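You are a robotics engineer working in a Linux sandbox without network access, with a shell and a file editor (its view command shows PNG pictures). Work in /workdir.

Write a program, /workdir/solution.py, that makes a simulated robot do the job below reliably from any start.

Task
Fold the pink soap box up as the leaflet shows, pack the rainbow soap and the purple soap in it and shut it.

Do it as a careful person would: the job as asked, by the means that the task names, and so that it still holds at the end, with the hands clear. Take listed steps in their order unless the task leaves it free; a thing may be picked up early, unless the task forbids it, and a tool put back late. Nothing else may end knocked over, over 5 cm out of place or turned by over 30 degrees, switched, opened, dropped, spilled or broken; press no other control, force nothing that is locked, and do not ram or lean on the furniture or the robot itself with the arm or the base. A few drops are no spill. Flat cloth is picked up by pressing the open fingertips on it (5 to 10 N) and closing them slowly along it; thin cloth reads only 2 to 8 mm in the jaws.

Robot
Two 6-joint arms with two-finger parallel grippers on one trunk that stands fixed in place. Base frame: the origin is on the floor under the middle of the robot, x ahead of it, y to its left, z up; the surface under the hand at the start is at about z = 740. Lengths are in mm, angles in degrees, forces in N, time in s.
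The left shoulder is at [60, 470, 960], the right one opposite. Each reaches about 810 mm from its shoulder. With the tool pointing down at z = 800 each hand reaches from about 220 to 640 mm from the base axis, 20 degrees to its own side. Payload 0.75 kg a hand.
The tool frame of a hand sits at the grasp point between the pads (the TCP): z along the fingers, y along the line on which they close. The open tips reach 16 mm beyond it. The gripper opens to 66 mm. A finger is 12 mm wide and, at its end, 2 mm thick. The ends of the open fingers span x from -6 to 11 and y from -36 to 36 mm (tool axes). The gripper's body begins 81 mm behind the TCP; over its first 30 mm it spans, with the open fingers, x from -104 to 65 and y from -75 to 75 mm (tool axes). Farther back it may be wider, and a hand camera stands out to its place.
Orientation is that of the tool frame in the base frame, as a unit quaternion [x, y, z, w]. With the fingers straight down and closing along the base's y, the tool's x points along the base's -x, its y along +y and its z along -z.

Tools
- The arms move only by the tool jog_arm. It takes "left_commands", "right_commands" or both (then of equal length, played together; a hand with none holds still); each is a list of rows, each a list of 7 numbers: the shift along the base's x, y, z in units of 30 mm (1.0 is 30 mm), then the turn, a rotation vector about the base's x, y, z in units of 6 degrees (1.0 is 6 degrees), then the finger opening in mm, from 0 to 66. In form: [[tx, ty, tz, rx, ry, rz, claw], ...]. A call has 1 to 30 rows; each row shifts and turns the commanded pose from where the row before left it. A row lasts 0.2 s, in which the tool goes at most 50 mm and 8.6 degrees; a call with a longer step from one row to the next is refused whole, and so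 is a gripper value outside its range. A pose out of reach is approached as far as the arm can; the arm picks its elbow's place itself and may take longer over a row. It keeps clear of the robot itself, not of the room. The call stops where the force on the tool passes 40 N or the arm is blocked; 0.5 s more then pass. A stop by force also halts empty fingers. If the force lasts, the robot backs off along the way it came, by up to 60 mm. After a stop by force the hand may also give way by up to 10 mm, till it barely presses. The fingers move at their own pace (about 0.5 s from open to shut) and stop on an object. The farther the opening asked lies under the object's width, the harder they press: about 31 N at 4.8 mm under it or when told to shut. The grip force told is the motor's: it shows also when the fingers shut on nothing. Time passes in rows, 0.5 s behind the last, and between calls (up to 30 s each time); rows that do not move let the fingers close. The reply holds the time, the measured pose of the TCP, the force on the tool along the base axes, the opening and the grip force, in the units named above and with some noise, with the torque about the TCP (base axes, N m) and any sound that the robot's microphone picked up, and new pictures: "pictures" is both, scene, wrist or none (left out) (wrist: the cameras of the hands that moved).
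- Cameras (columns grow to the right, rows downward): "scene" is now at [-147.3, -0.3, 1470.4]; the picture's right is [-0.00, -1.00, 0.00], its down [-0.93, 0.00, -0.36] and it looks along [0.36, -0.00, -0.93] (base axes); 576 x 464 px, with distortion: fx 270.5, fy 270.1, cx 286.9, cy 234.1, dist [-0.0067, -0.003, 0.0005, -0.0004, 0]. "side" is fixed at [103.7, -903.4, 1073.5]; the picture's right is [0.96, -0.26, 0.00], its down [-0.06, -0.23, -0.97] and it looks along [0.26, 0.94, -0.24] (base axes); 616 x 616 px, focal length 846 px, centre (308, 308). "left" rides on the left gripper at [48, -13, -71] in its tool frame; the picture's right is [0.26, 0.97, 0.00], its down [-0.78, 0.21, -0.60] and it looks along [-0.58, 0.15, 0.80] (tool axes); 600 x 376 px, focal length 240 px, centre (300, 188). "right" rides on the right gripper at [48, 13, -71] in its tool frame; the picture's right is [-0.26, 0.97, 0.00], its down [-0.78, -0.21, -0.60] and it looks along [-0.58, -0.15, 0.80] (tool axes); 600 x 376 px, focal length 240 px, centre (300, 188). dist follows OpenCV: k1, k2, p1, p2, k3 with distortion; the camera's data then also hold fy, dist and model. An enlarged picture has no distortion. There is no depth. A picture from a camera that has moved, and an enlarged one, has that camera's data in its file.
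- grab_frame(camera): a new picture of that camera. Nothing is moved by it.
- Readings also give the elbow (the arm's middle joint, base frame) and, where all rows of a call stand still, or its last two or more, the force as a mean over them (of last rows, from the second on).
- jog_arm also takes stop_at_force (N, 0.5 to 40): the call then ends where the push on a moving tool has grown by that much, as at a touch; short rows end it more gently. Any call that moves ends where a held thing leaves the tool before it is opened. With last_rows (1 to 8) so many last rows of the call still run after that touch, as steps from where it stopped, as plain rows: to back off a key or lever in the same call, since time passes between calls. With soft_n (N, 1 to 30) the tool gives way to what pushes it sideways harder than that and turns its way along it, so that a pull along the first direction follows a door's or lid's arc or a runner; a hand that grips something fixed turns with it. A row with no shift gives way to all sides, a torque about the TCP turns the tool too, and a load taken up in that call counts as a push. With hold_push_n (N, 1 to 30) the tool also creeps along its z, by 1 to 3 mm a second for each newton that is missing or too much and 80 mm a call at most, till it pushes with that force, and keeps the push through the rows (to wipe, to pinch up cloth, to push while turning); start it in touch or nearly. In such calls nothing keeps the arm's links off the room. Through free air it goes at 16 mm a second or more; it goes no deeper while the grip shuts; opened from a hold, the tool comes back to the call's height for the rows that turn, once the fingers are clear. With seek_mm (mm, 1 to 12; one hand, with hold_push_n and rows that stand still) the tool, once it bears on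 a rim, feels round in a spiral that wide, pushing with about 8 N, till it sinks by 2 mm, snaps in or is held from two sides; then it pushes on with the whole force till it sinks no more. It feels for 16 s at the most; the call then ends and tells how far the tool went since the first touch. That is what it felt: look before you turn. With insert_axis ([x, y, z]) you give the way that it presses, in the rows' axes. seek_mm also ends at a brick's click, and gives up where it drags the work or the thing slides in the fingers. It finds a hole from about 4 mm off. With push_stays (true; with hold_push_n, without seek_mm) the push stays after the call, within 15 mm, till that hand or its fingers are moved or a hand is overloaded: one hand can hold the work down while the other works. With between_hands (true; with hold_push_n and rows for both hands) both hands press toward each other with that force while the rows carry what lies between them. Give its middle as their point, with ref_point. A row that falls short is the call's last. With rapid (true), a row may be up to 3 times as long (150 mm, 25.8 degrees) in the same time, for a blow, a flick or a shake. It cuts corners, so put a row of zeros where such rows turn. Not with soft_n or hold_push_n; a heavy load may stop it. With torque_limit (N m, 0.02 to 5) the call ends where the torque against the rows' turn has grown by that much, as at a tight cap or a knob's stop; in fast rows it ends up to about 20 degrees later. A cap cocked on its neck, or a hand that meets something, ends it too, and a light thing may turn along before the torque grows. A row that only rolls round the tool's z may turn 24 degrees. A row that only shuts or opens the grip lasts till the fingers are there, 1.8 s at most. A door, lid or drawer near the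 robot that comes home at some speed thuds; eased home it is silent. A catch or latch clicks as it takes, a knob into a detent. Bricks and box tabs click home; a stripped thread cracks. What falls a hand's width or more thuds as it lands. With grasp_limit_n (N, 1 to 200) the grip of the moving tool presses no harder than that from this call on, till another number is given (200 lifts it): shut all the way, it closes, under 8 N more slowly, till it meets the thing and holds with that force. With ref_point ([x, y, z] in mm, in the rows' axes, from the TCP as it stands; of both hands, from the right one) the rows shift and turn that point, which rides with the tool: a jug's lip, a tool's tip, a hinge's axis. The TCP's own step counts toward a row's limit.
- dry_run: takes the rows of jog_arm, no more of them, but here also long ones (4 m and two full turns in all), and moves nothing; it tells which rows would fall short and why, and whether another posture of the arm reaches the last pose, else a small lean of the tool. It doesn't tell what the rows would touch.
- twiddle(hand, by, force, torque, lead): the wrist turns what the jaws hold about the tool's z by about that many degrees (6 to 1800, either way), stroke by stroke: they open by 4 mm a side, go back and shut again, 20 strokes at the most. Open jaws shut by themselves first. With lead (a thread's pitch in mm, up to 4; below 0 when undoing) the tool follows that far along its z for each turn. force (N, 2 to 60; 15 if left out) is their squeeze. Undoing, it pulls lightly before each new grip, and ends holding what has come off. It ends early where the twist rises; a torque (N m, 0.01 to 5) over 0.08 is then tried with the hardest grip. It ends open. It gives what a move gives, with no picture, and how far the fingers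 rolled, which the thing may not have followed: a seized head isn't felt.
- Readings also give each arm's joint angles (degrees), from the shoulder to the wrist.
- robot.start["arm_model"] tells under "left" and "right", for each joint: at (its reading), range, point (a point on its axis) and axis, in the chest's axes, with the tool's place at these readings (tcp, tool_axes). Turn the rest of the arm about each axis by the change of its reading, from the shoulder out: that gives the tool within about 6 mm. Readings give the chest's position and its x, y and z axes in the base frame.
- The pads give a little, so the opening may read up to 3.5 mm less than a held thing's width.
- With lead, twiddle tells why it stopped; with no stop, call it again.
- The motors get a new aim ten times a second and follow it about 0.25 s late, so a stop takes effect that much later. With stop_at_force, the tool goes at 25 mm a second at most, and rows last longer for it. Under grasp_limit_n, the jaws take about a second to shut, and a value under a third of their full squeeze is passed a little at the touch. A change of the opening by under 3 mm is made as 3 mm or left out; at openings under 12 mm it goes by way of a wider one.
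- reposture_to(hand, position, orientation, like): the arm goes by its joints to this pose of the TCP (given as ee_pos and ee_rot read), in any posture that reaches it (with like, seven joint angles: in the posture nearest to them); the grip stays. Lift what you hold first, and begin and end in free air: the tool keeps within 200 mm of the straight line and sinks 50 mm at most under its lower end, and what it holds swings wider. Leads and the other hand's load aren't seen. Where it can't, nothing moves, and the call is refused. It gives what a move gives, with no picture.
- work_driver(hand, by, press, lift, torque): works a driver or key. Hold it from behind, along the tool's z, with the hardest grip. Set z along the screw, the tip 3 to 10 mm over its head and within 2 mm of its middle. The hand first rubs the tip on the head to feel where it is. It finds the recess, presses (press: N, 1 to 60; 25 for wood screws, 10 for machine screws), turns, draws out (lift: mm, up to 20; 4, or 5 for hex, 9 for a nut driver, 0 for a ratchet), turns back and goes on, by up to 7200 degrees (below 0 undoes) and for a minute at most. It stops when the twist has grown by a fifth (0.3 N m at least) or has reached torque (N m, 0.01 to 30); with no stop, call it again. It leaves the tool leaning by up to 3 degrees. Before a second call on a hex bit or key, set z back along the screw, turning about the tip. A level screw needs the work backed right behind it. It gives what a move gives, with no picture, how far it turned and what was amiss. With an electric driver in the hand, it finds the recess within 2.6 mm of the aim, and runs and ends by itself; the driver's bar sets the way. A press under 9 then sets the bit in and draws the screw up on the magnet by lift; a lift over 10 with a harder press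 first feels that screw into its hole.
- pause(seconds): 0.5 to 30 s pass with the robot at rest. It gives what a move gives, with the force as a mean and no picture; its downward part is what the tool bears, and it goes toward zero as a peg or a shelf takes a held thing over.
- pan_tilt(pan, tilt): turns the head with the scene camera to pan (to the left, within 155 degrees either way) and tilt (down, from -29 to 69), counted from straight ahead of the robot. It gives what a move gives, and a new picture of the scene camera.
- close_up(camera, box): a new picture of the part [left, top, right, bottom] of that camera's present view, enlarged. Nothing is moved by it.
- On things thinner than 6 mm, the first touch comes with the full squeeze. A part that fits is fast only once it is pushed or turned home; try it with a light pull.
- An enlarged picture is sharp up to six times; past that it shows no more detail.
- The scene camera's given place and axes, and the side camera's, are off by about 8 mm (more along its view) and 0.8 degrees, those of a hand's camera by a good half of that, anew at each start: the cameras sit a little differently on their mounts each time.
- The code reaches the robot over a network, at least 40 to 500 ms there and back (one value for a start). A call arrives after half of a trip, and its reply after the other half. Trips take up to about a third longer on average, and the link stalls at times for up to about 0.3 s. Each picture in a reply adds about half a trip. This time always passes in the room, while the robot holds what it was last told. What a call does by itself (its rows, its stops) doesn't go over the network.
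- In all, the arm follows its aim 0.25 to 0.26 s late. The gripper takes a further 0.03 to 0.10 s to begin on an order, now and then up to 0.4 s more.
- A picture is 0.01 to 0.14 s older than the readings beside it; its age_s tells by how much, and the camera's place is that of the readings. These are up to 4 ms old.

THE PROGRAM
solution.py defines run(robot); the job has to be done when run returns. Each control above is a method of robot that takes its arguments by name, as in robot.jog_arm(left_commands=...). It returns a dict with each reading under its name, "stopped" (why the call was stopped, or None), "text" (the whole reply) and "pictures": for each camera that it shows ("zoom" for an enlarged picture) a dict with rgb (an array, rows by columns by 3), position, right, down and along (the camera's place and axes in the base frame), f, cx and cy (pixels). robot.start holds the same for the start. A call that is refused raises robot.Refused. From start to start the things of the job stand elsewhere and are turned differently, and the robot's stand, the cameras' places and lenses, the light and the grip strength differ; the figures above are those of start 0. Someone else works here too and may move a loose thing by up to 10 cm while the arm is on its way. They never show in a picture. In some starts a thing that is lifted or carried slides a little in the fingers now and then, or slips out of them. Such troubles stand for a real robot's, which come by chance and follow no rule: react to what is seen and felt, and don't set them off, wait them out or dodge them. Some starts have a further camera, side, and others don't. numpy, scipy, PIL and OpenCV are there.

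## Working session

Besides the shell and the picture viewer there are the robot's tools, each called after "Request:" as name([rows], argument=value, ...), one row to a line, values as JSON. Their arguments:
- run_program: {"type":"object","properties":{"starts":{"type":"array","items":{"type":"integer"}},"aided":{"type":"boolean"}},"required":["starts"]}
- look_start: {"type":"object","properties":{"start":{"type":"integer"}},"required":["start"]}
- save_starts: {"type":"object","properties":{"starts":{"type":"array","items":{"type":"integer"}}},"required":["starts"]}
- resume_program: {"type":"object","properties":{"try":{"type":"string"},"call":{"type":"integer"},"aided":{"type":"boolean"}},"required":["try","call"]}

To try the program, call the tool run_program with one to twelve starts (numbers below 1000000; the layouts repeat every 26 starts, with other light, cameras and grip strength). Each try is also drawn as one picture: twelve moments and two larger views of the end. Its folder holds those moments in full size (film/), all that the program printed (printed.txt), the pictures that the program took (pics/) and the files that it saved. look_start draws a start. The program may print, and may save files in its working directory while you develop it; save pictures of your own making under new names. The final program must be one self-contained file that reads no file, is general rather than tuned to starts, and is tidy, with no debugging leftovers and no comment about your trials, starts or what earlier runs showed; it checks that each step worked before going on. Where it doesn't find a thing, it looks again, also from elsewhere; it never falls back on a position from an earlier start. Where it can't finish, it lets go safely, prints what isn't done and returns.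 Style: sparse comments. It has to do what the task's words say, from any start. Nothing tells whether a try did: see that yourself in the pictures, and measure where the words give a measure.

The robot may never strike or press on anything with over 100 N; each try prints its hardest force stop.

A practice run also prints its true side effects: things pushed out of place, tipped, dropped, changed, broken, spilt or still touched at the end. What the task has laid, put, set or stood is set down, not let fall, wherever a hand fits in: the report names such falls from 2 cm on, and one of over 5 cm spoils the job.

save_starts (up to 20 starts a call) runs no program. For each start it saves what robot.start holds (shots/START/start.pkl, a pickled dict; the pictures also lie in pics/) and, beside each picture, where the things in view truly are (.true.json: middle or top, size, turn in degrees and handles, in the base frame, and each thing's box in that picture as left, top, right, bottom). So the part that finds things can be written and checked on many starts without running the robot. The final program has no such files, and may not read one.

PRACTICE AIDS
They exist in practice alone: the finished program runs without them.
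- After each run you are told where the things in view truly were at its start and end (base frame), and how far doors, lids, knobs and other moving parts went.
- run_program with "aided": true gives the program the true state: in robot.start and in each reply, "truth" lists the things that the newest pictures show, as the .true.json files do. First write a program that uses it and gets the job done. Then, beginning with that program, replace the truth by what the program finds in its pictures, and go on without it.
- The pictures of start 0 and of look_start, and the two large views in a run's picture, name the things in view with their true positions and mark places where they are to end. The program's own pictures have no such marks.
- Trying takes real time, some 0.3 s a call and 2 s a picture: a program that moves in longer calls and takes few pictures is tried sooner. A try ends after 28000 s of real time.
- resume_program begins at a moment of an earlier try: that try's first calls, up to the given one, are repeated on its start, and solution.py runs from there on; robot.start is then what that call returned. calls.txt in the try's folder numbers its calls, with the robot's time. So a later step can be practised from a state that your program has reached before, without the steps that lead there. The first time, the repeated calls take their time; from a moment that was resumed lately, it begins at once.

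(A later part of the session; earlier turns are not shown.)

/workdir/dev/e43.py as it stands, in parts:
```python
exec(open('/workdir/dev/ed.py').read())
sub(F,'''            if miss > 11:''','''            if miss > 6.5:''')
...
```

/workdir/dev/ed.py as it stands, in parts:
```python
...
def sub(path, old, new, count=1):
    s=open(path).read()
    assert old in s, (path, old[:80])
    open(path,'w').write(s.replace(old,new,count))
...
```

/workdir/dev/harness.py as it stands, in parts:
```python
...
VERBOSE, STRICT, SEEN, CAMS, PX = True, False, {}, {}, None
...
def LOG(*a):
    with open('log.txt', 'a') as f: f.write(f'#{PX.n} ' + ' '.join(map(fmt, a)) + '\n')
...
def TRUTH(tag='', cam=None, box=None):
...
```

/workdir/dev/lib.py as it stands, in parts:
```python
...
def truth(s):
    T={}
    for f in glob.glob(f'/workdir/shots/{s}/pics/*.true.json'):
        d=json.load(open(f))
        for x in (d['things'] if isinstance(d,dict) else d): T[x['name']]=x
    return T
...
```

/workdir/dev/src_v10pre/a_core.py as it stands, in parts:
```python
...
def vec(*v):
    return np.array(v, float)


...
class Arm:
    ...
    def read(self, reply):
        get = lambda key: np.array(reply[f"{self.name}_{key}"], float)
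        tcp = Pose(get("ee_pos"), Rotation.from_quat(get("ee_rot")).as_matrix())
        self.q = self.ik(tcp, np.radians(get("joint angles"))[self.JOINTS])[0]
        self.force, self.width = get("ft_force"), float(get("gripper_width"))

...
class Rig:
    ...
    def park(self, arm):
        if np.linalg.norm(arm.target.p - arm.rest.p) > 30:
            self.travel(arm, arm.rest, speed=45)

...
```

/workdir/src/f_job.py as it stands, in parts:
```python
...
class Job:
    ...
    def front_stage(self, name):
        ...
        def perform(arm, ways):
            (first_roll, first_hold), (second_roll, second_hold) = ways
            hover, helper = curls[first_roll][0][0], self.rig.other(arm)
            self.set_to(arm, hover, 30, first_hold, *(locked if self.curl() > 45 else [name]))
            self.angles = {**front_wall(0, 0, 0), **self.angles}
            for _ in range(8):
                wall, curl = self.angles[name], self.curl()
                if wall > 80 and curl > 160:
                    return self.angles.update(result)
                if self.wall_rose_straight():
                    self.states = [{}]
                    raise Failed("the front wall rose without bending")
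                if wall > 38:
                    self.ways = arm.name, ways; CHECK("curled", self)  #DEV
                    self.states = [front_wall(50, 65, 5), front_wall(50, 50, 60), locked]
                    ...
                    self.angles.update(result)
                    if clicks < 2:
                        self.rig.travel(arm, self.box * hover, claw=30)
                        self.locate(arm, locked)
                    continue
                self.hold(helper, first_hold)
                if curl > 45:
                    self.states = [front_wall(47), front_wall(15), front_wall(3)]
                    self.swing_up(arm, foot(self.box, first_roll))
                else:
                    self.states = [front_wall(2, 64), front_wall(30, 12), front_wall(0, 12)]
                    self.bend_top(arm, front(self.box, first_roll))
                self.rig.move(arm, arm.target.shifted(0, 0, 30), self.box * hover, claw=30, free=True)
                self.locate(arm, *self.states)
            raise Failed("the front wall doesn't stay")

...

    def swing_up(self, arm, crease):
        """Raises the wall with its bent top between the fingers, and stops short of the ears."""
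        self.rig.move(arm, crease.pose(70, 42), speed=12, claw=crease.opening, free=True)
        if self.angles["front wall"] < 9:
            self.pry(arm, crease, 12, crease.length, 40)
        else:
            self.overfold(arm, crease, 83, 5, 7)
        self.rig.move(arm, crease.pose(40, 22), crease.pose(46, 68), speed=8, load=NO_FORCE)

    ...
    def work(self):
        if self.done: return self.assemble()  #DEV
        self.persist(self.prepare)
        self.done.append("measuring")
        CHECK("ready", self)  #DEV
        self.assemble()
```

```bash
cd /workdir && sed -n 108,245p runs/102_start259/log.txt | grep -v " press " | cut -c1-230; sed -n 178,203p runs/102_start313/log.txt | cut -c1-230
```

```text
#188 == left_side t 512 real 854
#188 plan front wall here inf there [340.  140.  161.9] 0.34 0.16
#188 slide [left left side -1 0] [[359 137 -138] [340 140 162]] 8
#192 locate left [[89 1.00] [90 1.00]] [2.6 2. ] {}  |  {LS:81.4 LBE:84.4} err [ 2.2 -2.1 -0.4] at [ 359.  141. -137.    0.]
#193 carry 2.1
#196 locate left [[89 1.00] [90 1.00]] [3.  0.7] {}  |  err [ 1.  -0.3 -0.6] at [342. 141. 162.   0.]
#196 plan front wall here 0.18 there [340.  160.  161.4] 0.31 0.13
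#196 do front wall [343.  140.7 161.4] 0.18 left [[-90 [0.0 40.0 -60.0 36.0 0.60]] [-90 [0.0 68.0 -60.0 36.0 0.60]]]
#198 locate left [[115 0.99] [112 0.99]] [0.4 1.1] {}  |  err [ 1.4  0.9 -0.7]
#200 locate right [[96 1.00] [100 1.00]] [-0.8 -6.1] {}  |  err [ 0.6 -5.2 -0.1]
#205 locate left [[99 1.00] [94 1.00]] [0.1 0.4] {}  |  err [ 1.5  0.3 -0.5]
#207 table [4.8 0.3] [-1.9  4.6 14.1]
#211 pressed [-2.1 -0.1] [-2.4 12.1 10.3] |  | [-3.5 11.5] 11 | [-4.7 15.6] 12 | [-7.  22.2] 10 | [-8.7 26.5] 11 | [-11.9  31.4] 10 | [-18.   37.7] 9
#219 pried [-18.   37.7] 35.1 |  {IW:14.0 WT:38.9 FW:8.0}
#226 [73 0 12] [71.4  0.6] |  {IW:-0.50 WT:14.0 FW:-0.10}
#228 [71.5 8 8] [68.5  8.8] |  {IW:2.7 WT:22.9 FW:1.5}
#230 [70 15 3] [65.2 17.1] |  {IW:5.4 WT:28.9 FW:4.0}
#232 [66 23 -4] [58.8 25.4] |  {IW:10.0 WT:38.6}
#234 [60 27 -8] [50.9 29.6] |  {IW:12.0 WT:55.5 FW:1.2} at [342. 139. 161.   0.]
#236 [51 29 -6] [38.9 33. ] |  {IW:10.1 WT:65.6 FW:9.5}
#238 [38 29 3] [29.8 33.8] |  {WT:79.8}
#240 [26 27 10] [19.6 32.4] |  {WT:100 FW:11.2}
#242 bent [19.6 32.4] |  {IW:8.2}
#246 locate left [[89 1.00] [92 1.00]] [-0.8 -2.1] {front wall:2.2 wall top:59.3} [[33443 2.2 59.3] [33380 11.0 49.7] [33443 6.1 54.9]] |  {IW:1.5 FW:1.3 WT:57.4} err [0.8 1.2 0.1]
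#249 table [4.4 0.5] [ 0.3  2.9 11.4]
#254 pressed [-0.6  0.5] [ 3.6 15.5 17.8] |  {WT:60.9} | [-4.6  9.4] 12 | [-4.6 11.7] 12 | [-5.1 14.6] 12 | [-5.8 17.1] 14 | [-6.3 21.4] 12 | [-7.1 24.1] 14
#262 pried [-7.1 24.1] 24.6 |  {BW:7.5 WT:64.7 FW:13.7} at [341. 139. 161.   7.]
#268 locate left [[94 0.99] [96 0.99]] [-0.5 -0.4] {front wall:1.2} [[34338 1.2] [34338 1.2] [34338 1.2]] |  {BW:1.3 FW:0.30 WT:57.4} err [ 1.3  0.8 -0.7] at [341. 139. 162.   0.]
#271 table [5.3 0. ] [-4.5  5.5 15.8]
#279 pressed [-2.8  0.6] [ 2.  14.  11.5] |  {WT:66.6} | [-4.   7.8] 12 | [-4.4 11.9] 12 | [-5.1 14.4] 13 | [-5.2 17.1] 12 | [-6.  20.9] 13 | [-6.6 23.2] 15
#287 pried [-6.6 23.2] 24.6 |  {BW:6.5 WT:65.4 FW:14.9} at [341. 139. 162.   6.]
#293 locate left [[86 1.00] [89 1.00]] [-0.1 -0.1] {front wall:1.9} [[33452 1.9] [33452 1.9] [33452 1.9]] |  {BW:1.3 WT:57.4 FW:0.90} err [ 1.2  0.7 -0.5] at [341. 139. 162.   0.]
#296 table [4.3 0.3] [ 0.   2.8 10.1]
#302 pressed [-2.7  0.6] [ 2.6 14.6 12. ] |  {WT:66.0} | [-4.5  8.3] 11 | [-4.4 10.1] 12 | [-5.  13.7] 12 | [-5.9 16.7] 13 | [-6.1 20.1] 13 | [-6.8 23.2] 14
#310 pried [-6.8 23.2] 24.6 |  {BW:6.2 WT:63.9 FW:17.2} at [340. 139. 162.   6.]
#318 locate left [[94 0.99] [91 0.99]] [-0.8  0.1] {front wall:5.5} [[33371 5.5] [33371 5.5] [33371 5.5]] |  {BW:1.2 WT:57.4 FW:4.1} err [ 1.4  0.8 -0.3] at [340. 139. 162.   0.]
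#321 table [4.1 0.2] [-4.3  3.8 15.4]
#327 pressed [-2.5  0.3] [-1.1 15.6 15.6] |  | [-5.4  5.8] 12 | [-5.5  9.6] 10 | [-5.7 12.2] 11 | [-6.5 15.3] 10 | [-7.4 17.6] 12 | [-7.7 20.6] 12 | [-8.8 25. ] 12
#336 pried [-8.8 25. ] 24.6 |  {BW:7.0 WT:60.7 FW:20.5} at [340. 139. 162.   7.]
#344 locate left [[93 1.00] [90 1.00]] [-0.3 -0. ] {front wall:8.4} [[33143 8.4] [33143 8.4] [33143 8.4]] |  {BW:1.2 WT:57.4 FW:7.3} err [ 1.1  0.8 -0.2] at [340. 139. 162.   0.]
#347 table [5.7 0. ] [-1.   3.4 11.9]
#352 pressed [-3.2  0.5] [ 2.8 13.4 14.2] |  | [-7.3 10.6] 8 | [-8.  13.3] 8 | [-8.7 16. ] 9 | [-9.2 18.8] 9 | [-9.6 21.3] 11 | [-11.   24.4] 12
#360 pried [-11.   24.4] 24.6 |  {BW:5.6 FW:31.3} at [340. 139. 162.   5.]
#367 locate left [[89 1.00] [90 1.00]] [-0.2  0.6] {front wall:13.9} [[31827 13.9] [31827 13.9] [31827 13.9]] |  {BW:0.50 FW:13.0} err [ 0.9  0.4 -0.1] at [340. 140. 162.   0.]
#371 swing [-3.9  2.4] |  {WT:55.7 BW:1.5 FW:87.4 LFE:92.8 RFE:96.1}
#373 over [-3.9  2.4] |  {WT:54.4 FW:90.9 LFE:98.1 RFE:102}
#377 locate left [[40 0.22] [125 0.99]] [-0.1 -3.5] {front wall:49.3} [[25604 48.0] [25734 49.3] [25734 49.3]] |  {LFE:84.9 FW:51.2 RFE:84.6} err [ 0.8 -2.1 -0. ]
#377 == curled t 803 real 1197
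#386 [[62 26] [34 51]] -2.2 -0.31 0.26 25.5 |  {BW:0.10}
#389 [[42 21] [16 50]] 1.3 -1.3 -0.95 25.7 |  {WT:60.5 FW:56.6}
#392 [[25 20] [0 50]] -0.54 0.79 -1.3 25.6 |  {WT:61.9 FW:74.9 LFE:85.9}
#394 [[14 25] [-13 56]] -0.56 1.5 -0.21 26.2 |  {WT:65.8 BW:1.1 FW:76.7 RFE:85.5 LS:80.5}
#397 [[7 28] [-20 58]] 0.23 1.6 1.0 26.7 |  {WT:61.8 BW:2.6 FW:82.1 LFE:87.6 RFE:88.9} at [341. 141. 162.   3.]
#399 [[4 29] [-25 54]] 0.03 -1.2 0.31 26.7 |  {WT:60.1 IW:4.7 BW:1.3 FW:90.4 LFE:99.4 RFE:102} at [341. 141. 162.   1.]
#403 [[4 28] [-27 46]] -0.48 1.5 0.45 26.8 |  {WT:64.0 IW:8.8 BW:-0.10 FW:92.6 LFE:108 RFE:106 RS:80.6}
#407 [[3 24] [-28 37]] 0.05 1.6 0.78 28.7 |  {IW:28.4 LFE:106 RFE:106 LS:82.5 RS:82.4}
#411 [[3 20] [-27 29]] 0.11 2.0 0.98 28.9 |  {WT:57.2 IW:55.2 FW:91.4 LFE:101 RFE:101 LS:83.8 RS:83.6}
#413 STOP stopped in row 2 (left hand): the held thing left the tool; the commanded pose is now the  True
#417 [[2 17] [-24 22]] 1.5 0.45 1.4 32.5 |  {WT:89.1 IW:42.2 LFE:91.8 RFE:92.4 LS:88.8 RS:88.8}
#419 STOP stopped in row 2 (left hand): the held thing left the tool; the commanded pose is now the  True
#422 [[2 12] [-21 15]] 1.7 0.75 1.8 30.9 |  {WT:95.2 IW:47.7 RFE:91.3 LS:90.0 RS:90.0}
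#424 STOP stopped in row 1 (left hand): the held thing left the tool; the commanded pose is now the  True
#427 [[2 9] [-19 11]] 2.9 3.9 -2.0 30.5 |  {WT:97.7 IW:56.7 FW:89.2 LFE:89.4 RFE:89.4}
#428 == rolled t 862 real 1272
#429 rock -9 0 [0 -14] 12.1 20.4 0 | 
#431 rock -7 0 [0 -14] 11.9 19.5 0 |  {IW:60.2 WT:96.3 FW:88.1}
#433 rock -8 0 [6 -2] 12.0 19.5 0 |  {IW:61.2}
#435 rock -8 0 [11 -2] 12.9 19.1 0 |  {IW:64.4 WT:93.5}
#437 rock -8 0 [15 -2] 12.9 18.9 0 | 
#439 rock -4 0 [12 -14] 11.9 17.2 0 |  {IW:75.3 WT:86.6}
#441 rock -5 15 [12 -14] 10.9 12.2 0 |  {FW:89.5 IW:107 WT:71.5 BW:-1.2 LID:1.2} at [341. 143. 162.   0.]
#443 TEXT [heard: click, click]
#443 rock -4 0 [0 -14] 9.6 8.4 2 |  {IW:99.8 FW:90.7 WT:80.9 BW:-0.10}
#445 TROUBLE the front wall doesn't stay |  {IW:98.0 FW:89.2}
#452 find_box 0.98 [336 141 165]
#452 find_box 0.96 [333 138 165]
#452 find_box 1.1 [336 141 165]
#452 states [[13094 50.1 65.0 5.0] [14370 95.9 50.3 62.1] [14392 95.8 71.7 99.4]]
#452 soap rainbow soap 19 [ 507.1 -357.9  767. ] 4.0
#452 soap purple soap 11 [ 504.6 -260.4  767. ] -3.0
#452 survey err [-2.3  0.3  1.1]
#452 plan front wall here 0.18 there [340.  160.  163.1] 0.34 0.13
#452 do front wall [339.7 142.3 163.1] 0.18 left [[-90 [0.0 40.0 -60.0 36.0 0.60]] [-90 [0.0 68.0 -60.0 36.0 0.60]]]
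#454 locate left [[77 1.00] [77 1.00]] [ 3.3 -0.2] {front wall:90.9 wall top:70.0 inner wall:100}  |  err [1.  0.1 0.1]
#456 locate right [[88 1.00] [84 1.00]] [-0.8 -6.2] {}  |  err [ 0.3 -6.1  0.7]
#298 [38 29 3] [31.8 31.6] |  {IW:11.2 WT:43.0 FW:29.1}
#300 [26 27 10] [22.4 28.4] |  {IW:2.6 WT:30.0 FW:46.9}
#302 bent [22.4 28.4] |  {WT:27.7} at [343. 174. 156.   0.]
#306 locate left [[101 1.00] [103 1.00]] [ 0.2 -3.8] {front wall:26.4 wall top:20.4} [[40168 22.7 26.0] [40172 26.4 20.4] [40153 24.7 22.9]] |  {IW:1.4 WT:20.4 FW:24.8} err [-0.2 -0.7 -0.6]
#306 TROUBLE the front wall rose without bending | 
#313 find_box 1.1 [339 171 155]
#313 soap rainbow soap 12 [ 296.1 -187.5  767. ] -58.0
#313 soap purple soap 8 [ 377.3 -141.5  767. ] 115
#313 survey err [-1.4 -1.4 -0.3]
#313 do wall top [341.6 172.6 155.7] 0.0 left [[-1 None]]
#315 locate left [[111 0.98] [108 0.98]] [-1.5  3.5] {}  |  err [-2.9  2.1 -0.6]
#316 pinch 1.9 | 
#318 pinch turned 1.9 [-3.6  3.9  5.9] |  {IW:12.0 WT:101 FW:18.2} at [347. 177. 156.  12.]
#321 pinch done |  {IW:1.2 WT:60.2} at [343. 178. 155.   0.]
#323 == wall_top t 824 real 1151
#323 plan front wall here 0.20 there [320.  160.  155.4] 0.37 0.13
#323 do front wall [340.1 176.1 155.4] 0.20 left [[-90 [0.0 40.0 -60.0 36.0 0.60]] [-90 [0.0 68.0 -60.0 36.0 0.60]]]
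#325 locate left [[123 0.99] [120 0.99]] [3.1 1.6] {front wall:22.4 wall top:57.1 inner wall:1.0}  |  err [ 0.2 -0.3 -0.4]
#327 locate right [[132 1.00] [135 1.00]] [-4.8 -4.1] {}  |  err [-4.6 -4.4 -0.1]
#329 press right [  0.   0. -14.] [ 3.2  4.5 13.8]
#330 press right [  0.    0.  -24.5] [ 7.9 13.3 24.4]
#331 locate left [[100 1.00] [101 1.00]] [0.4 0.2] {}  |  err [ 0.6 -0.1 -0.4]
#335 swing [-4.3  0.2] |  {FW:83.5 LFE:88.4 RFE:88.7}
#337 over [-4.3  0.2] |  {WT:59.0 BW:1.1} at [343. 176. 154.   1.]
#341 locate left [[58 0.54] [161 1.00]] [-0.8 -3.4] {front wall:49.4} [[29752 49.6] [29752 49.5] [29758 49.4]] |  {LFE:85.3 FW:47.3 RFE:85.8} err [-0.2 -1.5  0.3]
#341 == curled t 866 real 1200
```

```bash
cd /workdir && python3 - <<'E'
import glob,re
for f in sorted(glob.glob('runs/10[012]_start*/log.txt')+glob.glob('runs/09[34]_start*/log.txt')):
    L=open(f).read().split('\n');out=[]
    for i,l in enumerate(L):
        m=re.match(r'#\d+ pried \[\s*(\S+)\s+(\S+)\s*\] 24.6',l)
        if m:
            nxt=next((x for x in L[i+1:i+9] if 'locate' in x and 'front wall' in x),'')
            w=re.search(r'front wall:(\S+?)[} ]',nxt)
            out.append(f"({m[1]},{m[2]})>{w and w[1]}")
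    if out: print(f[5:17],*out)
E
```

```text
093_start0/l (-10.2,25.2)>21.9
093_start1/l (-15.6,25.1)>27.9
093_start14/ (-15.,25.6)>25.7
093_start16/ (-12.2,22.9)>20.2
093_start19/ (-12.4,24.3)>24.3
093_start21/ (-12.4,24.2)>47
093_start22/ (-12.4,23.5)>20.4
093_start24/ (-14.4,25.1)>24.9
093_start3/l (-12.9,25.7)>23.2
093_start5/l (-14.,25.6)>23.1
093_start6/l (-10.6,23.5)>21.5
093_start8/l (-13.5,25.8)>27.6
094_start106 (-13.1,24.9)>24.2
094_start108 (-13.9,25.6)>23.8
094_start111 (-14.4,24.6)>24.8
094_start113 (-13.,23.4)>21.7
094_start114 (-15.6,25.7)>28.9
094_start116 (-12.7,25.8)>21.8
094_start117 (-14.4,23.6)>24.0
094_start119 (-15.4,22.8)>25.0
094_start121 (-12.5,23.1)>22.6
094_start122 (-13.3,26.)>47
094_start124 (-11.7,24.2)>47
100_start259 (-12.1,22.8)>24.4
100_start261 (-13.2,23.)>23.4
100_start263 (-10.5,22.6)>19.3
100_start265 (-12.2,24.9)>26.4
100_start268 (-11.1,23.6)>26.1
100_start272 (-14.2,23.9)>47
100_start276 (-14.2,25.3)>47
100_start279 (-13.7,25.6)>47
100_start281 (-11.2,23.3)>24.4
100_start283 (-9.9,23.3)>20.6
100_start284 (-15.5,25.9)>47
101_start274 (-14.4,23.6)>24.4
101_start300 (-13.3,23.9)>47
101_start312 (-11.2,26.2)>23.1
101_start318 (-13.3,25.7)>47
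101_start319 (-14.9,25.9)>26.6
101_start321 (-13.,22.7)>25.5
101_start322 (-14.4,24.5)>26.3
101_start330 (-16.,24.1)>47
101_start332 (-12.4,24.4)>24.4
101_start334 (-11.6,23.)>47
102_start259 (-7.1,24.1)>1.2 (-6.6,23.2)>1.9 (-6.8,23.2)>5.5 (-8.8,25.)>8.4 (-11.,24.4)>13.9
102_start281 (-12.4,24.)>29.1
102_start329 (-10.1,23.)>20.7
102_start330 (-15.9,24.)>28.1
102_start352 (-10.3,22.9)>22.9
102_start358 (-13.6,25.6)>26.5
```

```bash
cd /workdir && python3 - <<'E'
exec(open('dev/ed.py').read())
sub(F,"            for _ in range(8):\n                wall, curl","            for attempt in range(8):\n                wall, curl")
sub(F,"self.swing_up(arm, foot(self.box, first_roll))","self.swing_up(arm, foot(self.box, first_roll), np.clip(attempt - 1, 0, 3))")
sub(F,"    def swing_up(self, arm, crease):","    def swing_up(self, arm, crease, harder):")
sub(F,"self.pry(arm, crease, 12, crease.length, 40)","self.pry(arm, crease, 12 + 2 * harder, crease.length, 40 + 6 * harder)")
E
cat > dev/full2.py <<'E'
def experiment(job):
    c = vec(*PX.truth['pink soap box']['centre'][:2])
    forced = any(np.linalg.norm(c - p) < 3 for p in ((366, 105), (378, 115), (351, 97)))
    LOG("forced", forced)
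    if forced:
        normal = Job.pry
        def pry(self, arm, crease, push, radius, angle):
            if radius == 48: push, radius, angle = 8, 76, 38
            normal(self, arm, crease, push, radius, angle)
        Job.pry = pry
    try:
        job.work()
    finally:
        for arm in job.rig.arms: job.rig.park(arm)
        TRUTH("final", "left")
E
python3 dev/build.py dev/full2.py; sed -n '/def front_stage/,/def bend_top/p' src/f_job.py
```

```text
    def front_stage(self, name):
        if self.wall_rose_straight() and self.done.count("wall top") < 3:
            return self.curl_stage("wall top")
        front = lambda box, roll: Crease(box, name, roll, 30, length=76.3)
        foot = lambda box, roll: Crease(box, name, roll, 50, lean=22, length=38.2)
        curls, rolls = {}, {}
        for roll in ROLLS:
            crease, under = front(ORIGIN, roll), foot(ORIGIN, roll)
            curls[roll] = [(crease.pose(45, 100) * ASIDE, 30, NO_FORCE),
                           (crease.pose(82, 0), 30, crease.vector(-10, 4)),
                           *[(crease.pose(*place), 30, crease.vector(-9, 0)) for place in BEND[3:]],
                           (under.pose(40, 0), 50, crease.vector(-12, 7)),
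                           (under.pose(5, 25), 50, crease.vector(-10, 0))]
            rolls[roll] = [(*crease.straddle(*places), crease.vector(-6, 0)) for places in ROLL_IN[::2]]
        locked = front_wall(89, 80, 99)
        result = {**locked, "left side": 88.5, "right side": 88.5}

        def perform(arm, ways):
            (first_roll, first_hold), (second_roll, second_hold) = ways
            hover, helper = curls[first_roll][0][0], self.rig.other(arm)
            self.set_to(arm, hover, 30, first_hold, *(locked if self.curl() > 45 else [name]))
            self.angles = {**front_wall(0, 0, 0), **self.angles}
            for attempt in range(8):
                wall, curl = self.angles[name], self.curl()
                if wall > 80 and curl > 160:
                    return self.angles.update(result)
                if self.wall_rose_straight():
                    self.states = [{}]
                    raise Failed("the front wall rose without bending")
                if wall > 38:
                    self.ways = arm.name, ways; CHECK("curled", self)  #DEV
                    self.states = [front_wall(50, 65, 5), front_wall(50, 50, 60), locked]
                    self.hold(helper, second_hold)
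                    clicks = self.roll_in(arm, front(self.box, second_roll))
                    self.angles.update(result)
                    if clicks < 2:
                        self.rig.travel(arm, self.box * hover, claw=30)
                        self.locate(arm, locked)
                    continue
                self.hold(helper, first_hold)
                if curl > 45:
                    self.states = [front_wall(47), front_wall(15), front_wall(3)]
                    self.swing_up(arm, foot(self.box, first_roll), np.clip(attempt - 1, 0, 3))
                else:
                    self.states = [front_wall(2, 64), front_wall(30, 12), front_wall(0, 12)]
                    self.bend_top(arm, front(self.box, first_roll))
                self.rig.move(arm, arm.target.shifted(0, 0, 30), self.box * hover, claw=30, free=True)
                self.locate(arm, *self.states)
            raise Failed("the front wall doesn't stay")

        parts = Part(curls, product((0, -22, 22), (24, 32, 40))), Part(rolls, product((0, -22, 22), (68, 80)))
        return Stage(name, parts, result, perform)

    def bend_top(self, arm, crease):
```

Request:
run_program(starts=[340,343,346,338,341,342,348,349,351,353,357,363], aided=true)

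```text
start 340: the program ran to its end; ended at 1206 s after 607 calls; force stops 1, the hardest at 40 N; side effects: none; picture: runs/103_start340/film.png
truly, at the start (base frame, mm): pink soap box middle [366.0, 105.0, 741.0], turned -121.0 degrees; rainbow soap middle [416.0, -230.0, 758.0], turned 79.0 degrees; pink soap box inside top [368.0, 104.0, 743.0], turned -121.0 degrees; purple soap middle [323.0, -206.0, 758.0], turned 72.0 degrees; pink soap box front wall middle [307.0, 141.0, 741.0], turned to -0.0 degrees (shut 90.0, open 0.0); pink soap box right side middle [313.0, 16.0, 741.0], turned to 0.0 degrees (shut 90.0, open 0.0); pink soap box back wall middle [426.0, 69.0, 741.0], turned to -0.0 degrees (shut 90.0, open 0.0); pink soap box wall top middle [288.0, 152.0, 741.0], turned to -0.0 degrees (shut 90.0, open 0.0); pink soap box right front ear middle [253.0, 52.0, 741.0], turned to 0.0 degrees (shut 90.0, open 0.0); pink soap box inner wall middle [270.0, 163.0, 741.0], turned to -0.0 degrees (shut 90.0, open 0.0); pink soap box right back ear middle [372.0, -20.0, 741.0], turned to 0.0 degrees (shut 90.0, open 0.0); pink soap box left side middle [420.0, 195.0, 741.0], turned to 0.0 degrees (shut 90.0, open 0.0); pink soap box left front ear middle [360.0, 231.0, 741.0], turned to 0.0 degrees (shut 90.0, open 0.0); pink soap box lid middle [482.0, 36.0, 741.0], turned to -0.0 degrees (shut 90.0, open 0.0); soap board middle [369.0, -218.0, 743.0], turned 75.0 degrees; pink soap box left back ear middle [479.0, 159.0, 741.0], turned to 0.0 degrees (shut 90.0, open 0.0)
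truly, at the end (base frame, mm): pink soap box middle [379.0, 42.0, 741.0], turned -5.0 degrees; rainbow soap middle [346.0, 44.0, 755.0], turned 85.0 degrees; pink soap box inside top [380.0, 43.0, 743.0], turned -5.0 degrees; purple soap middle [416.0, 46.0, 755.0], turned 88.0 degrees; soap board middle [369.0, -218.0, 743.0], turned 75.0 degrees; pink soap box back wall middle [384.0, 94.0, 760.0], turned to 86.3 degrees (shut 90.0, open 0.0); pink soap box left back ear middle [318.0, 96.0, 759.0], turned to 89.5 degrees (shut 90.0, open 0.0); pink soap box right back ear middle [449.0, 84.0, 759.0], turned to 89.9 degrees (shut 90.0, open 0.0)
truly, parts that move: pink soap box front wall turns from 90 (shut) to 0 (open) degrees: -0 at the start, -0.1 to 91.9 on the way, 89.3 at the end; pink soap box right side turns from 90 (shut) to 0 (open) degrees: 0 at the start, 0 to 140.6 on the way, 89.8 at the end; pink soap box back wall turns from 90 (shut) to 0 (open) degrees: -0 at the start, -7.5 to 90.8 on the way, 86.3 at the end; pink soap box wall top turns from 90 (shut) to 0 (open) degrees: -0 at the start, -0.1 to 108.8 on the way, 83.1 at the end; pink soap box right front ear turns from 90 (shut) to 0 (open) degrees: 0 at the start, -13.6 to 141.3 on the way, 89.4 at the end; pink soap box inner wall turns from 90 (shut) to 0 (open) degrees: -0 at the start, -1.2 to 108.6 on the way, 96.8 at the end; pink soap box right back ear turns from 90 (shut) to 0 (open) degrees: 0 at the start, -13.6 to 144.4 on the way, 89.9 at the end; pink soap box left side turns from 90 (shut) to 0 (open) degrees: 0 at the start, -0.1 to 139.3 on the way, 89.8 at the end

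start 343: the program ran to its end; ended at 1290 s after 720 calls; force stops 2, the hardest at 49 N; side effects: none; picture: runs/103_start343/film.png
truly, at the start (base frame, mm): pink soap box middle [378.0, 115.0, 741.0], turned 32.0 degrees; rainbow soap middle [369.0, -202.0, 758.0], turned -69.0 degrees; pink soap box inside top [377.0, 117.0, 743.0], turned 32.0 degrees; purple soap middle [461.0, -175.0, 758.0], turned -76.0 degrees; pink soap box back wall middle [341.0, 174.0, 741.0], turned to -0.0 degrees (shut 90.0, open 0.0); pink soap box right side middle [467.0, 171.0, 741.0], turned to 0.0 degrees (shut 90.0, open 0.0); pink soap box right back ear middle [430.0, 229.0, 741.0], turned to 0.0 degrees (shut 90.0, open 0.0); pink soap box front wall middle [415.0, 56.0, 741.0], turned to -0.0 degrees (shut 90.0, open 0.0); pink soap box lid middle [307.0, 229.0, 741.0], turned to -0.0 degrees (shut 90.0, open 0.0); pink soap box wall top middle [427.0, 38.0, 741.0], turned to -0.0 degrees (shut 90.0, open 0.0); pink soap box right front ear middle [504.0, 111.0, 741.0], turned to -0.0 degrees (shut 90.0, open 0.0); pink soap box right lid wing middle [386.0, 281.0, 741.0], turned to 0.0 degrees (shut 90.0, open 0.0); pink soap box left side middle [290.0, 60.0, 741.0], turned to 0.0 degrees (shut 90.0, open 0.0); pink soap box inner wall middle [438.0, 20.0, 741.0], turned to -0.0 degrees (shut 90.0, open 0.0); pink soap box left back ear middle [253.0, 118.0, 741.0], turned to 0.0 degrees (shut 90.0, open 0.0); pink soap box left front ear middle [327.0, 0.0, 741.0], turned to 0.0 degrees (shut 90.0, open 0.0)
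truly, at the end (base frame, mm): pink soap box middle [342.0, 154.0, 741.0], turned 154.0 degrees; rainbow soap middle [369.0, -202.0, 758.0], turned -69.0 degrees; pink soap box inside top [342.0, 153.0, 743.0], turned 154.0 degrees; purple soap middle [461.0, -175.0, 758.0], turned -76.0 degrees; pink soap box wall top middle [373.0, 219.0, 775.0], turned to 34.6 degrees (shut 90.0, open 0.0); pink soap box inner wall middle [366.0, 203.0, 776.0], turned to 95.5 degrees (shut 90.0, open 0.0); pink soap box front wall middle [369.0, 210.0, 757.0], turned to 55.7 degrees (shut 90.0, open 0.0); pink soap box right front ear middle [289.0, 219.0, 765.0], turned to 124.6 degrees (shut 90.0, open 0.0); soap board middle [415.0, -189.0, 743.0], turned -73.0 degrees; pink soap box right side middle [258.0, 194.0, 758.0], turned to 68.2 degrees (shut 90.0, open 0.0); pink soap box left front ear middle [427.0, 153.0, 765.0], turned to 124.0 degrees (shut 90.0, open 0.0); soap box leaflet middle [713.0, 278.0, 873.0], turned -83.0 degrees; pink soap box right back ear middle [254.0, 140.0, 766.0], turned to 83.7 degrees (shut 90.0, open 0.0); pink soap box left side middle [427.0, 114.0, 758.0], turned to 67.4 degrees (shut 90.0, open 0.0); pink soap box left back ear middle [388.0, 76.0, 766.0], turned to 82.0 degrees (shut 90.0, open 0.0); pink soap box back wall middle [312.0, 91.0, 744.0], turned to 6.7 degrees (shut 90.0, open 0.0)
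truly, parts that move: pink soap box back wall turns from 90 (shut) to 0 (open) degrees: -0 at the start, -1.3 to 31.1 on the way, 6.7 at the end; pink soap box right side turns from 90 (shut) to 0 (open) degrees: 0 at the start, 0 to 140.3 on the way, 68.2 at the end; pink soap box right back ear turns from 90 (shut) to 0 (open) degrees: 0 at the start, -12.8 to 143.1 on the way, 83.7 at the end; pink soap box front wall turns from 90 (shut) to 0 (open) degrees: -0 at the start, -0 to 121.4 on the way, 55.7 at the end; pink soap box lid turns from 90 (shut) to 0 (open) degrees: -0 at the start, -0.2 to 2.2 on the way, -0 at the end; pink soap box wall top turns from 90 (shut) to 0 (open) degrees: -0 at the start, -1.1 to 60.1 on the way, 34.6 at the end; pink soap box right front ear turns from 90 (shut) to 0 (open) degrees: -0 at the start, -12.8 to 163.5 on the way, 124.6 at the end; pink soap box right lid wing turns from 90 (shut) to 0 (open) degrees: 0 at the start, 0 to 0.1 on the way, 0 at the end
EXC ['measuring', 'right side', 'left side', 'wall top']

start 346: the program ran to its end; ended at 1060 s after 551 calls; force stops 0; side effects: none; picture: runs/103_start346/film.png
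truly, at the start (base frame, mm): pink soap box middle [351.0, 97.0, 741.0], turned -118.0 degrees; rainbow soap middle [343.0, -281.0, 758.0], turned -29.0 degrees; pink soap box inside top [353.0, 97.0, 743.0], turned -118.0 degrees; purple soap middle [395.0, -200.0, 758.0], turned -36.0 degrees; pink soap box front wall middle [290.0, 130.0, 741.0], turned to -0.0 degrees (shut 90.0, open 0.0); pink soap box wall top middle [271.0, 140.0, 741.0], turned to -0.0 degrees (shut 90.0, open 0.0); pink soap box inner wall middle [252.0, 149.0, 741.0], turned to -0.0 degrees (shut 90.0, open 0.0); pink soap box left side middle [400.0, 190.0, 741.0], turned to 0.0 degrees (shut 90.0, open 0.0); pink soap box left front ear middle [338.0, 222.0, 741.0], turned to 0.0 degrees (shut 90.0, open 0.0); pink soap box back wall middle [413.0, 65.0, 741.0], turned to -0.0 degrees (shut 90.0, open 0.0); pink soap box right side middle [303.0, 5.0, 741.0], turned to 0.0 degrees (shut 90.0, open 0.0); pink soap box right front ear middle [241.0, 38.0, 741.0], turned to -0.0 degrees (shut 90.0, open 0.0); soap board middle [369.0, -240.0, 743.0], turned -33.0 degrees; pink soap box left back ear middle [461.0, 158.0, 741.0], turned to 0.0 degrees (shut 90.0, open 0.0); pink soap box right back ear middle [364.0, -27.0, 741.0], turned to 0.0 degrees (shut 90.0, open 0.0); pink soap box lid middle [470.0, 35.0, 741.0], turned to -0.0 degrees (shut 90.0, open 0.0)
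truly, at the end (base frame, mm): pink soap box middle [400.0, 48.0, 741.0], turned -5.0 degrees; rainbow soap middle [363.0, 56.0, 755.0], turned -95.0 degrees; pink soap box inside top [400.0, 50.0, 743.0], turned -5.0 degrees; purple soap middle [430.0, 48.0, 755.0], turned -95.0 degrees; soap board middle [369.0, -240.0, 743.0], turned -33.0 degrees; pink soap box left back ear middle [339.0, 103.0, 759.0], turned to 89.2 degrees (shut 90.0, open 0.0); pink soap box back wall middle [405.0, 101.0, 760.0], turned to 86.3 degrees (shut 90.0, open 0.0); pink soap box right back ear middle [470.0, 90.0, 759.0], turned to 89.2 degrees (shut 90.0, open 0.0)
truly, parts that move: pink soap box front wall turns from 90 (shut) to 0 (open) degrees: -0 at the start, -0.1 to 92.2 on the way, 89.1 at the end; pink soap box wall top turns from 90 (shut) to 0 (open) degrees: -0 at the start, -0 to 115.3 on the way, 84.3 at the end; pink soap box inner wall turns from 90 (shut) to 0 (open) degrees: -0 at the start, -0 to 98 on the way, 94.5 at the end; pink soap box left side turns from 90 (shut) to 0 (open) degrees: 0 at the start, 0 to 140 on the way, 90 at the end; pink soap box left front ear turns from 90 (shut) to 0 (open) degrees: 0 at the start, -12.4 to 143.2 on the way, 89.4 at the end; pink soap box back wall turns from 90 (shut) to 0 (open) degrees: -0 at the start, -11.5 to 91 on the way, 86.3 at the end; pink soap box right side turns from 90 (shut) to 0 (open) degrees: 0 at the start, 0 to 140.8 on the way, 90 at the end; pink soap box right front ear turns from 90 (shut) to 0 (open) degrees: -0 at the start, -14.1 to 142.5 on the way, 89.4 at the end

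start 338: the program ran to its end; ended at 1247 s after 618 calls; force stops 0; side effects: none; picture: runs/103_start338/film.png
truly, at the start (base frame, mm): pink soap box middle [259.0, 41.0, 741.0], turned -102.0 degrees; rainbow soap middle [352.0, -259.0, 758.0], turned -169.0 degrees; pink soap box inside top [260.0, 41.0, 743.0], turned -102.0 degrees; purple soap middle [363.0, -354.0, 758.0], turned -176.0 degrees; pink soap box right back ear middle [303.0, -75.0, 741.0], turned to 0.0 degrees (shut 90.0, open 0.0); pink soap box back wall middle [327.0, 26.0, 741.0], turned to -0.0 degrees (shut 90.0, open 0.0); pink soap box right side middle [236.0, -61.0, 741.0], turned to 0.0 degrees (shut 90.0, open 0.0); pink soap box right lid wing middle [371.0, -81.0, 741.0], turned to 0.0 degrees (shut 90.0, open 0.0); pink soap box lid middle [390.0, 12.0, 741.0], turned to -0.0 degrees (shut 90.0, open 0.0); pink soap box right front ear middle [167.0, -45.0, 741.0], turned to 0.0 degrees (shut 90.0, open 0.0); pink soap box front wall middle [190.0, 56.0, 741.0], turned to -0.0 degrees (shut 90.0, open 0.0); soap board middle [357.0, -307.0, 743.0], turned -173.0 degrees; pink soap box wall top middle [170.0, 61.0, 741.0], turned to -0.0 degrees (shut 90.0, open 0.0); pink soap box lid flap middle [448.0, -1.0, 741.0], turned to 0.0 degrees (shut 90.0, open 0.0); pink soap box left back ear middle [348.0, 128.0, 741.0], turned to 0.0 degrees (shut 90.0, open 0.0); pink soap box left side middle [281.0, 144.0, 741.0], turned to 0.0 degrees (shut 90.0, open 0.0)
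truly, at the end (base frame, mm): pink soap box middle [411.0, 6.0, 741.0], turned 5.0 degrees; rainbow soap middle [377.0, 6.0, 755.0], turned 93.0 degrees; pink soap box inside top [411.0, 8.0, 743.0], turned 5.0 degrees; purple soap middle [443.0, 12.0, 755.0], turned 94.0 degrees; soap board middle [357.0, -307.0, 743.0], turned -173.0 degrees
truly, parts that move: pink soap box right back ear turns from 90 (shut) to 0 (open) degrees: 0 at the start, -11.7 to 141.6 on the way, 89.2 at the end; pink soap box back wall turns from 90 (shut) to 0 (open) degrees: -0 at the start, -0.1 to 90.8 on the way, 86.3 at the end; pink soap box right side turns from 90 (shut) to 0 (open) degrees: 0 at the start, 0 to 139.7 on the way, 90 at the end; pink soap box right lid wing turns from 90 (shut) to 0 (open) degrees: 0 at the start, -0.1 to 172 on the way, 95.5 at the end; pink soap box lid turns from 90 (shut) to 0 (open) degrees: -0 at the start, -0.1 to 97 on the way, 97 at the end; pink soap box right front ear turns from 90 (shut) to 0 (open) degrees: 0 at the start, -11.7 to 144.3 on the way, 89.4 at the end; pink soap box front wall turns from 90 (shut) to 0 (open) degrees: -0 at the start, -0.2 to 92.4 on the way, 89.1 at the end; pink soap box wall top turns from 90 (shut) to 0 (open) degrees: -0 at the start, -0 to 111.5 on the way, 83.7 at the end

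start 341: the program ran to its end; ended at 1420 s after 574 calls; force stops 0; side effects: none; picture: runs/103_start341/film.png
truly, at the start (base frame, mm): pink soap box middle [391.0, 170.0, 741.0], turned -180.0 degrees; rainbow soap middle [380.0, -108.0, 758.0], turned -169.0 degrees; pink soap box inside top [391.0, 168.0, 743.0], turned -180.0 degrees; purple soap middle [391.0, -204.0, 758.0], turned -176.0 degrees; soap board middle [386.0, -156.0, 743.0], turned -173.0 degrees; pink soap box right side middle [286.0, 170.0, 741.0], turned to 0.0 degrees (shut 90.0, open 0.0); pink soap box right back ear middle [286.0, 101.0, 741.0], turned to 0.0 degrees (shut 90.0, open 0.0); pink soap box right front ear middle [286.0, 240.0, 741.0], turned to 0.0 degrees (shut 90.0, open 0.0); pink soap box back wall middle [391.0, 100.0, 741.0], turned to -0.0 degrees (shut 90.0, open 0.0); pink soap box front wall middle [391.0, 240.0, 741.0], turned to -0.0 degrees (shut 90.0, open 0.0); pink soap box lid flap middle [391.0, -24.0, 741.0], turned to 0.0 degrees (shut 90.0, open 0.0); pink soap box wall top middle [391.0, 261.0, 741.0], turned to -0.0 degrees (shut 90.0, open 0.0); pink soap box right lid wing middle [296.0, 33.0, 741.0], turned to 0.0 degrees (shut 90.0, open 0.0); pink soap box inner wall middle [391.0, 282.0, 741.0], turned to -0.0 degrees (shut 90.0, open 0.0); pink soap box lid middle [391.0, 36.0, 741.0], turned to -0.0 degrees (shut 90.0, open 0.0); pink soap box left side middle [495.0, 170.0, 741.0], turned to 0.0 degrees (shut 90.0, open 0.0)
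truly, at the end (base frame, mm): pink soap box middle [374.0, 43.0, 741.0], turned -1.0 degrees; rainbow soap middle [340.0, 47.0, 755.0], turned -91.0 degrees; pink soap box inside top [374.0, 45.0, 743.0], turned -1.0 degrees; purple soap middle [410.0, 45.0, 755.0], turned 90.0 degrees; soap board middle [386.0, -156.0, 743.0], turned -173.0 degrees; pink soap box back wall middle [375.0, 96.0, 760.0], turned to 86.3 degrees (shut 90.0, open 0.0); pink soap box left back ear middle [309.0, 93.0, 759.0], turned to 89.6 degrees (shut 90.0, open 0.0); pink soap box right back ear middle [440.0, 90.0, 759.0], turned to 89.7 degrees (shut 90.0, open 0.0)
truly, parts that move: pink soap box right side turns from 90 (shut) to 0 (open) degrees: 0 at the start, 0 to 139.2 on the way, 89.8 at the end; pink soap box right back ear turns from 90 (shut) to 0 (open) degrees: 0 at the start, -10.6 to 141.7 on the way, 89.7 at the end; pink soap box right front ear turns from 90 (shut) to 0 (open) degrees: 0 at the start, -10.6 to 142.1 on the way, 89.4 at the end; pink soap box back wall turns from 90 (shut) to 0 (open) degrees: -0 at the start, -0.1 to 90.7 on the way, 86.3 at the end; pink soap box front wall turns from 90 (shut) to 0 (open) degrees: -0 at the start, -0.1 to 92.2 on the way, 89.2 at the end; pink soap box lid flap turns from 90 (shut) to 0 (open) degrees: 0 at the start, 0 to 106.1 on the way, 80.5 at the end; pink soap box wall top turns from 90 (shut) to 0 (open) degrees: -0 at the start, -0 to 111.8 on the way, 85.5 at the end; pink soap box right lid wing turns from 90 (shut) to 0 (open) degrees: 0 at the start, -0.1 to 168.8 on the way, 95.8 at the end

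start 342: the program ran to its end; ended at 1232 s after 594 calls; force stops 0; side effects: none; picture: runs/103_start342/film.png
truly, at the start (base frame, mm): pink soap box middle [392.0, 175.0, 741.0], turned -11.0 degrees; rainbow soap middle [343.0, -151.0, 758.0], turned -168.0 degrees; pink soap box inside top [392.0, 176.0, 743.0], turned -11.0 degrees; purple soap middle [356.0, -246.0, 758.0], turned -175.0 degrees; pink soap box front wall middle [379.0, 106.0, 741.0], turned to -0.0 degrees (shut 90.0, open 0.0); pink soap box left front ear middle [277.0, 125.0, 741.0], turned to 0.0 degrees (shut 90.0, open 0.0); pink soap box wall top middle [375.0, 85.0, 741.0], turned to -0.0 degrees (shut 90.0, open 0.0); pink soap box inner wall middle [371.0, 64.0, 741.0], turned to -0.0 degrees (shut 90.0, open 0.0); pink soap box left side middle [289.0, 194.0, 741.0], turned to 0.0 degrees (shut 90.0, open 0.0); soap board middle [349.0, -198.0, 743.0], turned -172.0 degrees; pink soap box left back ear middle [302.0, 261.0, 741.0], turned to 0.0 degrees (shut 90.0, open 0.0); pink soap box back wall middle [405.0, 243.0, 741.0], turned to -0.0 degrees (shut 90.0, open 0.0); pink soap box right front ear middle [482.0, 86.0, 741.0], turned to 0.0 degrees (shut 90.0, open 0.0); pink soap box right side middle [495.0, 155.0, 741.0], turned to 0.0 degrees (shut 90.0, open 0.0); pink soap box lid middle [417.0, 307.0, 741.0], turned to -0.0 degrees (shut 90.0, open 0.0); pink soap box left lid wing middle [324.0, 326.0, 741.0], turned to 0.0 degrees (shut 90.0, open 0.0)
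truly, at the end (base frame, mm): pink soap box middle [361.0, 64.0, 741.0], turned -5.0 degrees; rainbow soap middle [324.0, 67.0, 755.0], turned 86.0 degrees; pink soap box inside top [361.0, 66.0, 743.0], turned -5.0 degrees; purple soap middle [393.0, 62.0, 755.0], turned 85.0 degrees; soap board middle [350.0, -198.0, 743.0], turned -172.0 degrees; pink soap box back wall middle [366.0, 117.0, 760.0], turned to 86.3 degrees (shut 90.0, open 0.0); soap box leaflet middle [707.0, 258.0, 873.0], turned -106.0 degrees; pink soap box left back ear middle [300.0, 118.0, 759.0], turned to 89.2 degrees (shut 90.0, open 0.0); pink soap box right back ear middle [431.0, 107.0, 759.0], turned to 89.2 degrees (shut 90.0, open 0.0); pink soap box lid middle [362.0, 72.0, 775.0], turned to 97.1 degrees (shut 90.0, open 0.0)
truly, parts that move: pink soap box front wall turns from 90 (shut) to 0 (open) degrees: -0 at the start, -0.1 to 92 on the way, 89.2 at the end; pink soap box left front ear turns from 90 (shut) to 0 (open) degrees: 0 at the start, -5.8 to 143.5 on the way, 89.4 at the end; pink soap box wall top turns from 90 (shut) to 0 (open) degrees: -0 at the start, -0 to 109.5 on the way, 81.4 at the end; pink soap box inner wall turns from 90 (shut) to 0 (open) degrees: -0 at the start, -0.9 to 108.4 on the way, 97.4 at the end; pink soap box left side turns from 90 (shut) to 0 (open) degrees: 0 at the start, -0.1 to 137 on the way, 90 at the end; pink soap box left back ear turns from 90 (shut) to 0 (open) degrees: 0 at the start, -5.7 to 145.5 on the way, 89.2 at the end; pink soap box back wall turns from 90 (shut) to 0 (open) degrees: -0 at the start, -0.4 to 90.7 on the way, 86.3 at the end; pink soap box right front ear turns from 90 (shut) to 0 (open) degrees: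 0 at the start, -10.8 to 142.7 on the way, 89.4 at the end

start 348: the program ran to its end; ended at 1342 s after 585 calls; force stops 0; side effects: none; picture: runs/103_start348/film.png
truly, at the start (base frame, mm): pink soap box middle [328.0, 167.0, 741.0], turned -147.0 degrees; rainbow soap middle [294.0, -324.0, 758.0], turned -20.0 degrees; pink soap box inside top [329.0, 166.0, 743.0], turned -147.0 degrees; purple soap middle [334.0, -236.0, 758.0], turned -27.0 degrees; pink soap box back wall middle [366.0, 109.0, 741.0], turned to -0.0 degrees (shut 90.0, open 0.0); pink soap box right side middle [240.0, 111.0, 741.0], turned to 0.0 degrees (shut 90.0, open 0.0); pink soap box right back ear middle [277.0, 53.0, 741.0], turned to 0.0 degrees (shut 90.0, open 0.0); pink soap box front wall middle [290.0, 226.0, 741.0], turned to -0.0 degrees (shut 90.0, open 0.0); pink soap box lid middle [400.0, 55.0, 741.0], turned to -0.0 degrees (shut 90.0, open 0.0); pink soap box wall top middle [278.0, 244.0, 741.0], turned to -0.0 degrees (shut 90.0, open 0.0); pink soap box left side middle [416.0, 224.0, 741.0], turned to 0.0 degrees (shut 90.0, open 0.0); pink soap box left back ear middle [453.0, 166.0, 741.0], turned to 0.0 degrees (shut 90.0, open 0.0); pink soap box right lid wing middle [322.0, 1.0, 741.0], turned to 0.0 degrees (shut 90.0, open 0.0); pink soap box right front ear middle [202.0, 170.0, 741.0], turned to 0.0 degrees (shut 90.0, open 0.0); pink soap box inner wall middle [267.0, 262.0, 741.0], turned to -0.0 degrees (shut 90.0, open 0.0); pink soap box left lid wing middle [481.0, 104.0, 741.0], turned to 0.0 degrees (shut 90.0, open 0.0)
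truly, at the end (base frame, mm): pink soap box middle [383.0, 45.0, 741.0], turned -3.0 degrees; rainbow soap middle [345.0, 51.0, 755.0], turned -94.0 degrees; pink soap box inside top [383.0, 46.0, 743.0], turned -3.0 degrees; purple soap middle [419.0, 47.0, 755.0], turned -94.0 degrees; soap board middle [314.0, -280.0, 743.0], turned -24.0 degrees; pink soap box back wall middle [386.0, 97.0, 760.0], turned to 86.4 degrees (shut 90.0, open 0.0); pink soap box left back ear middle [320.0, 96.0, 759.0], turned to 90.0 degrees (shut 90.0, open 0.0); pink soap box right back ear middle [451.0, 89.0, 759.0], turned to 90.0 degrees (shut 90.0, open 0.0)
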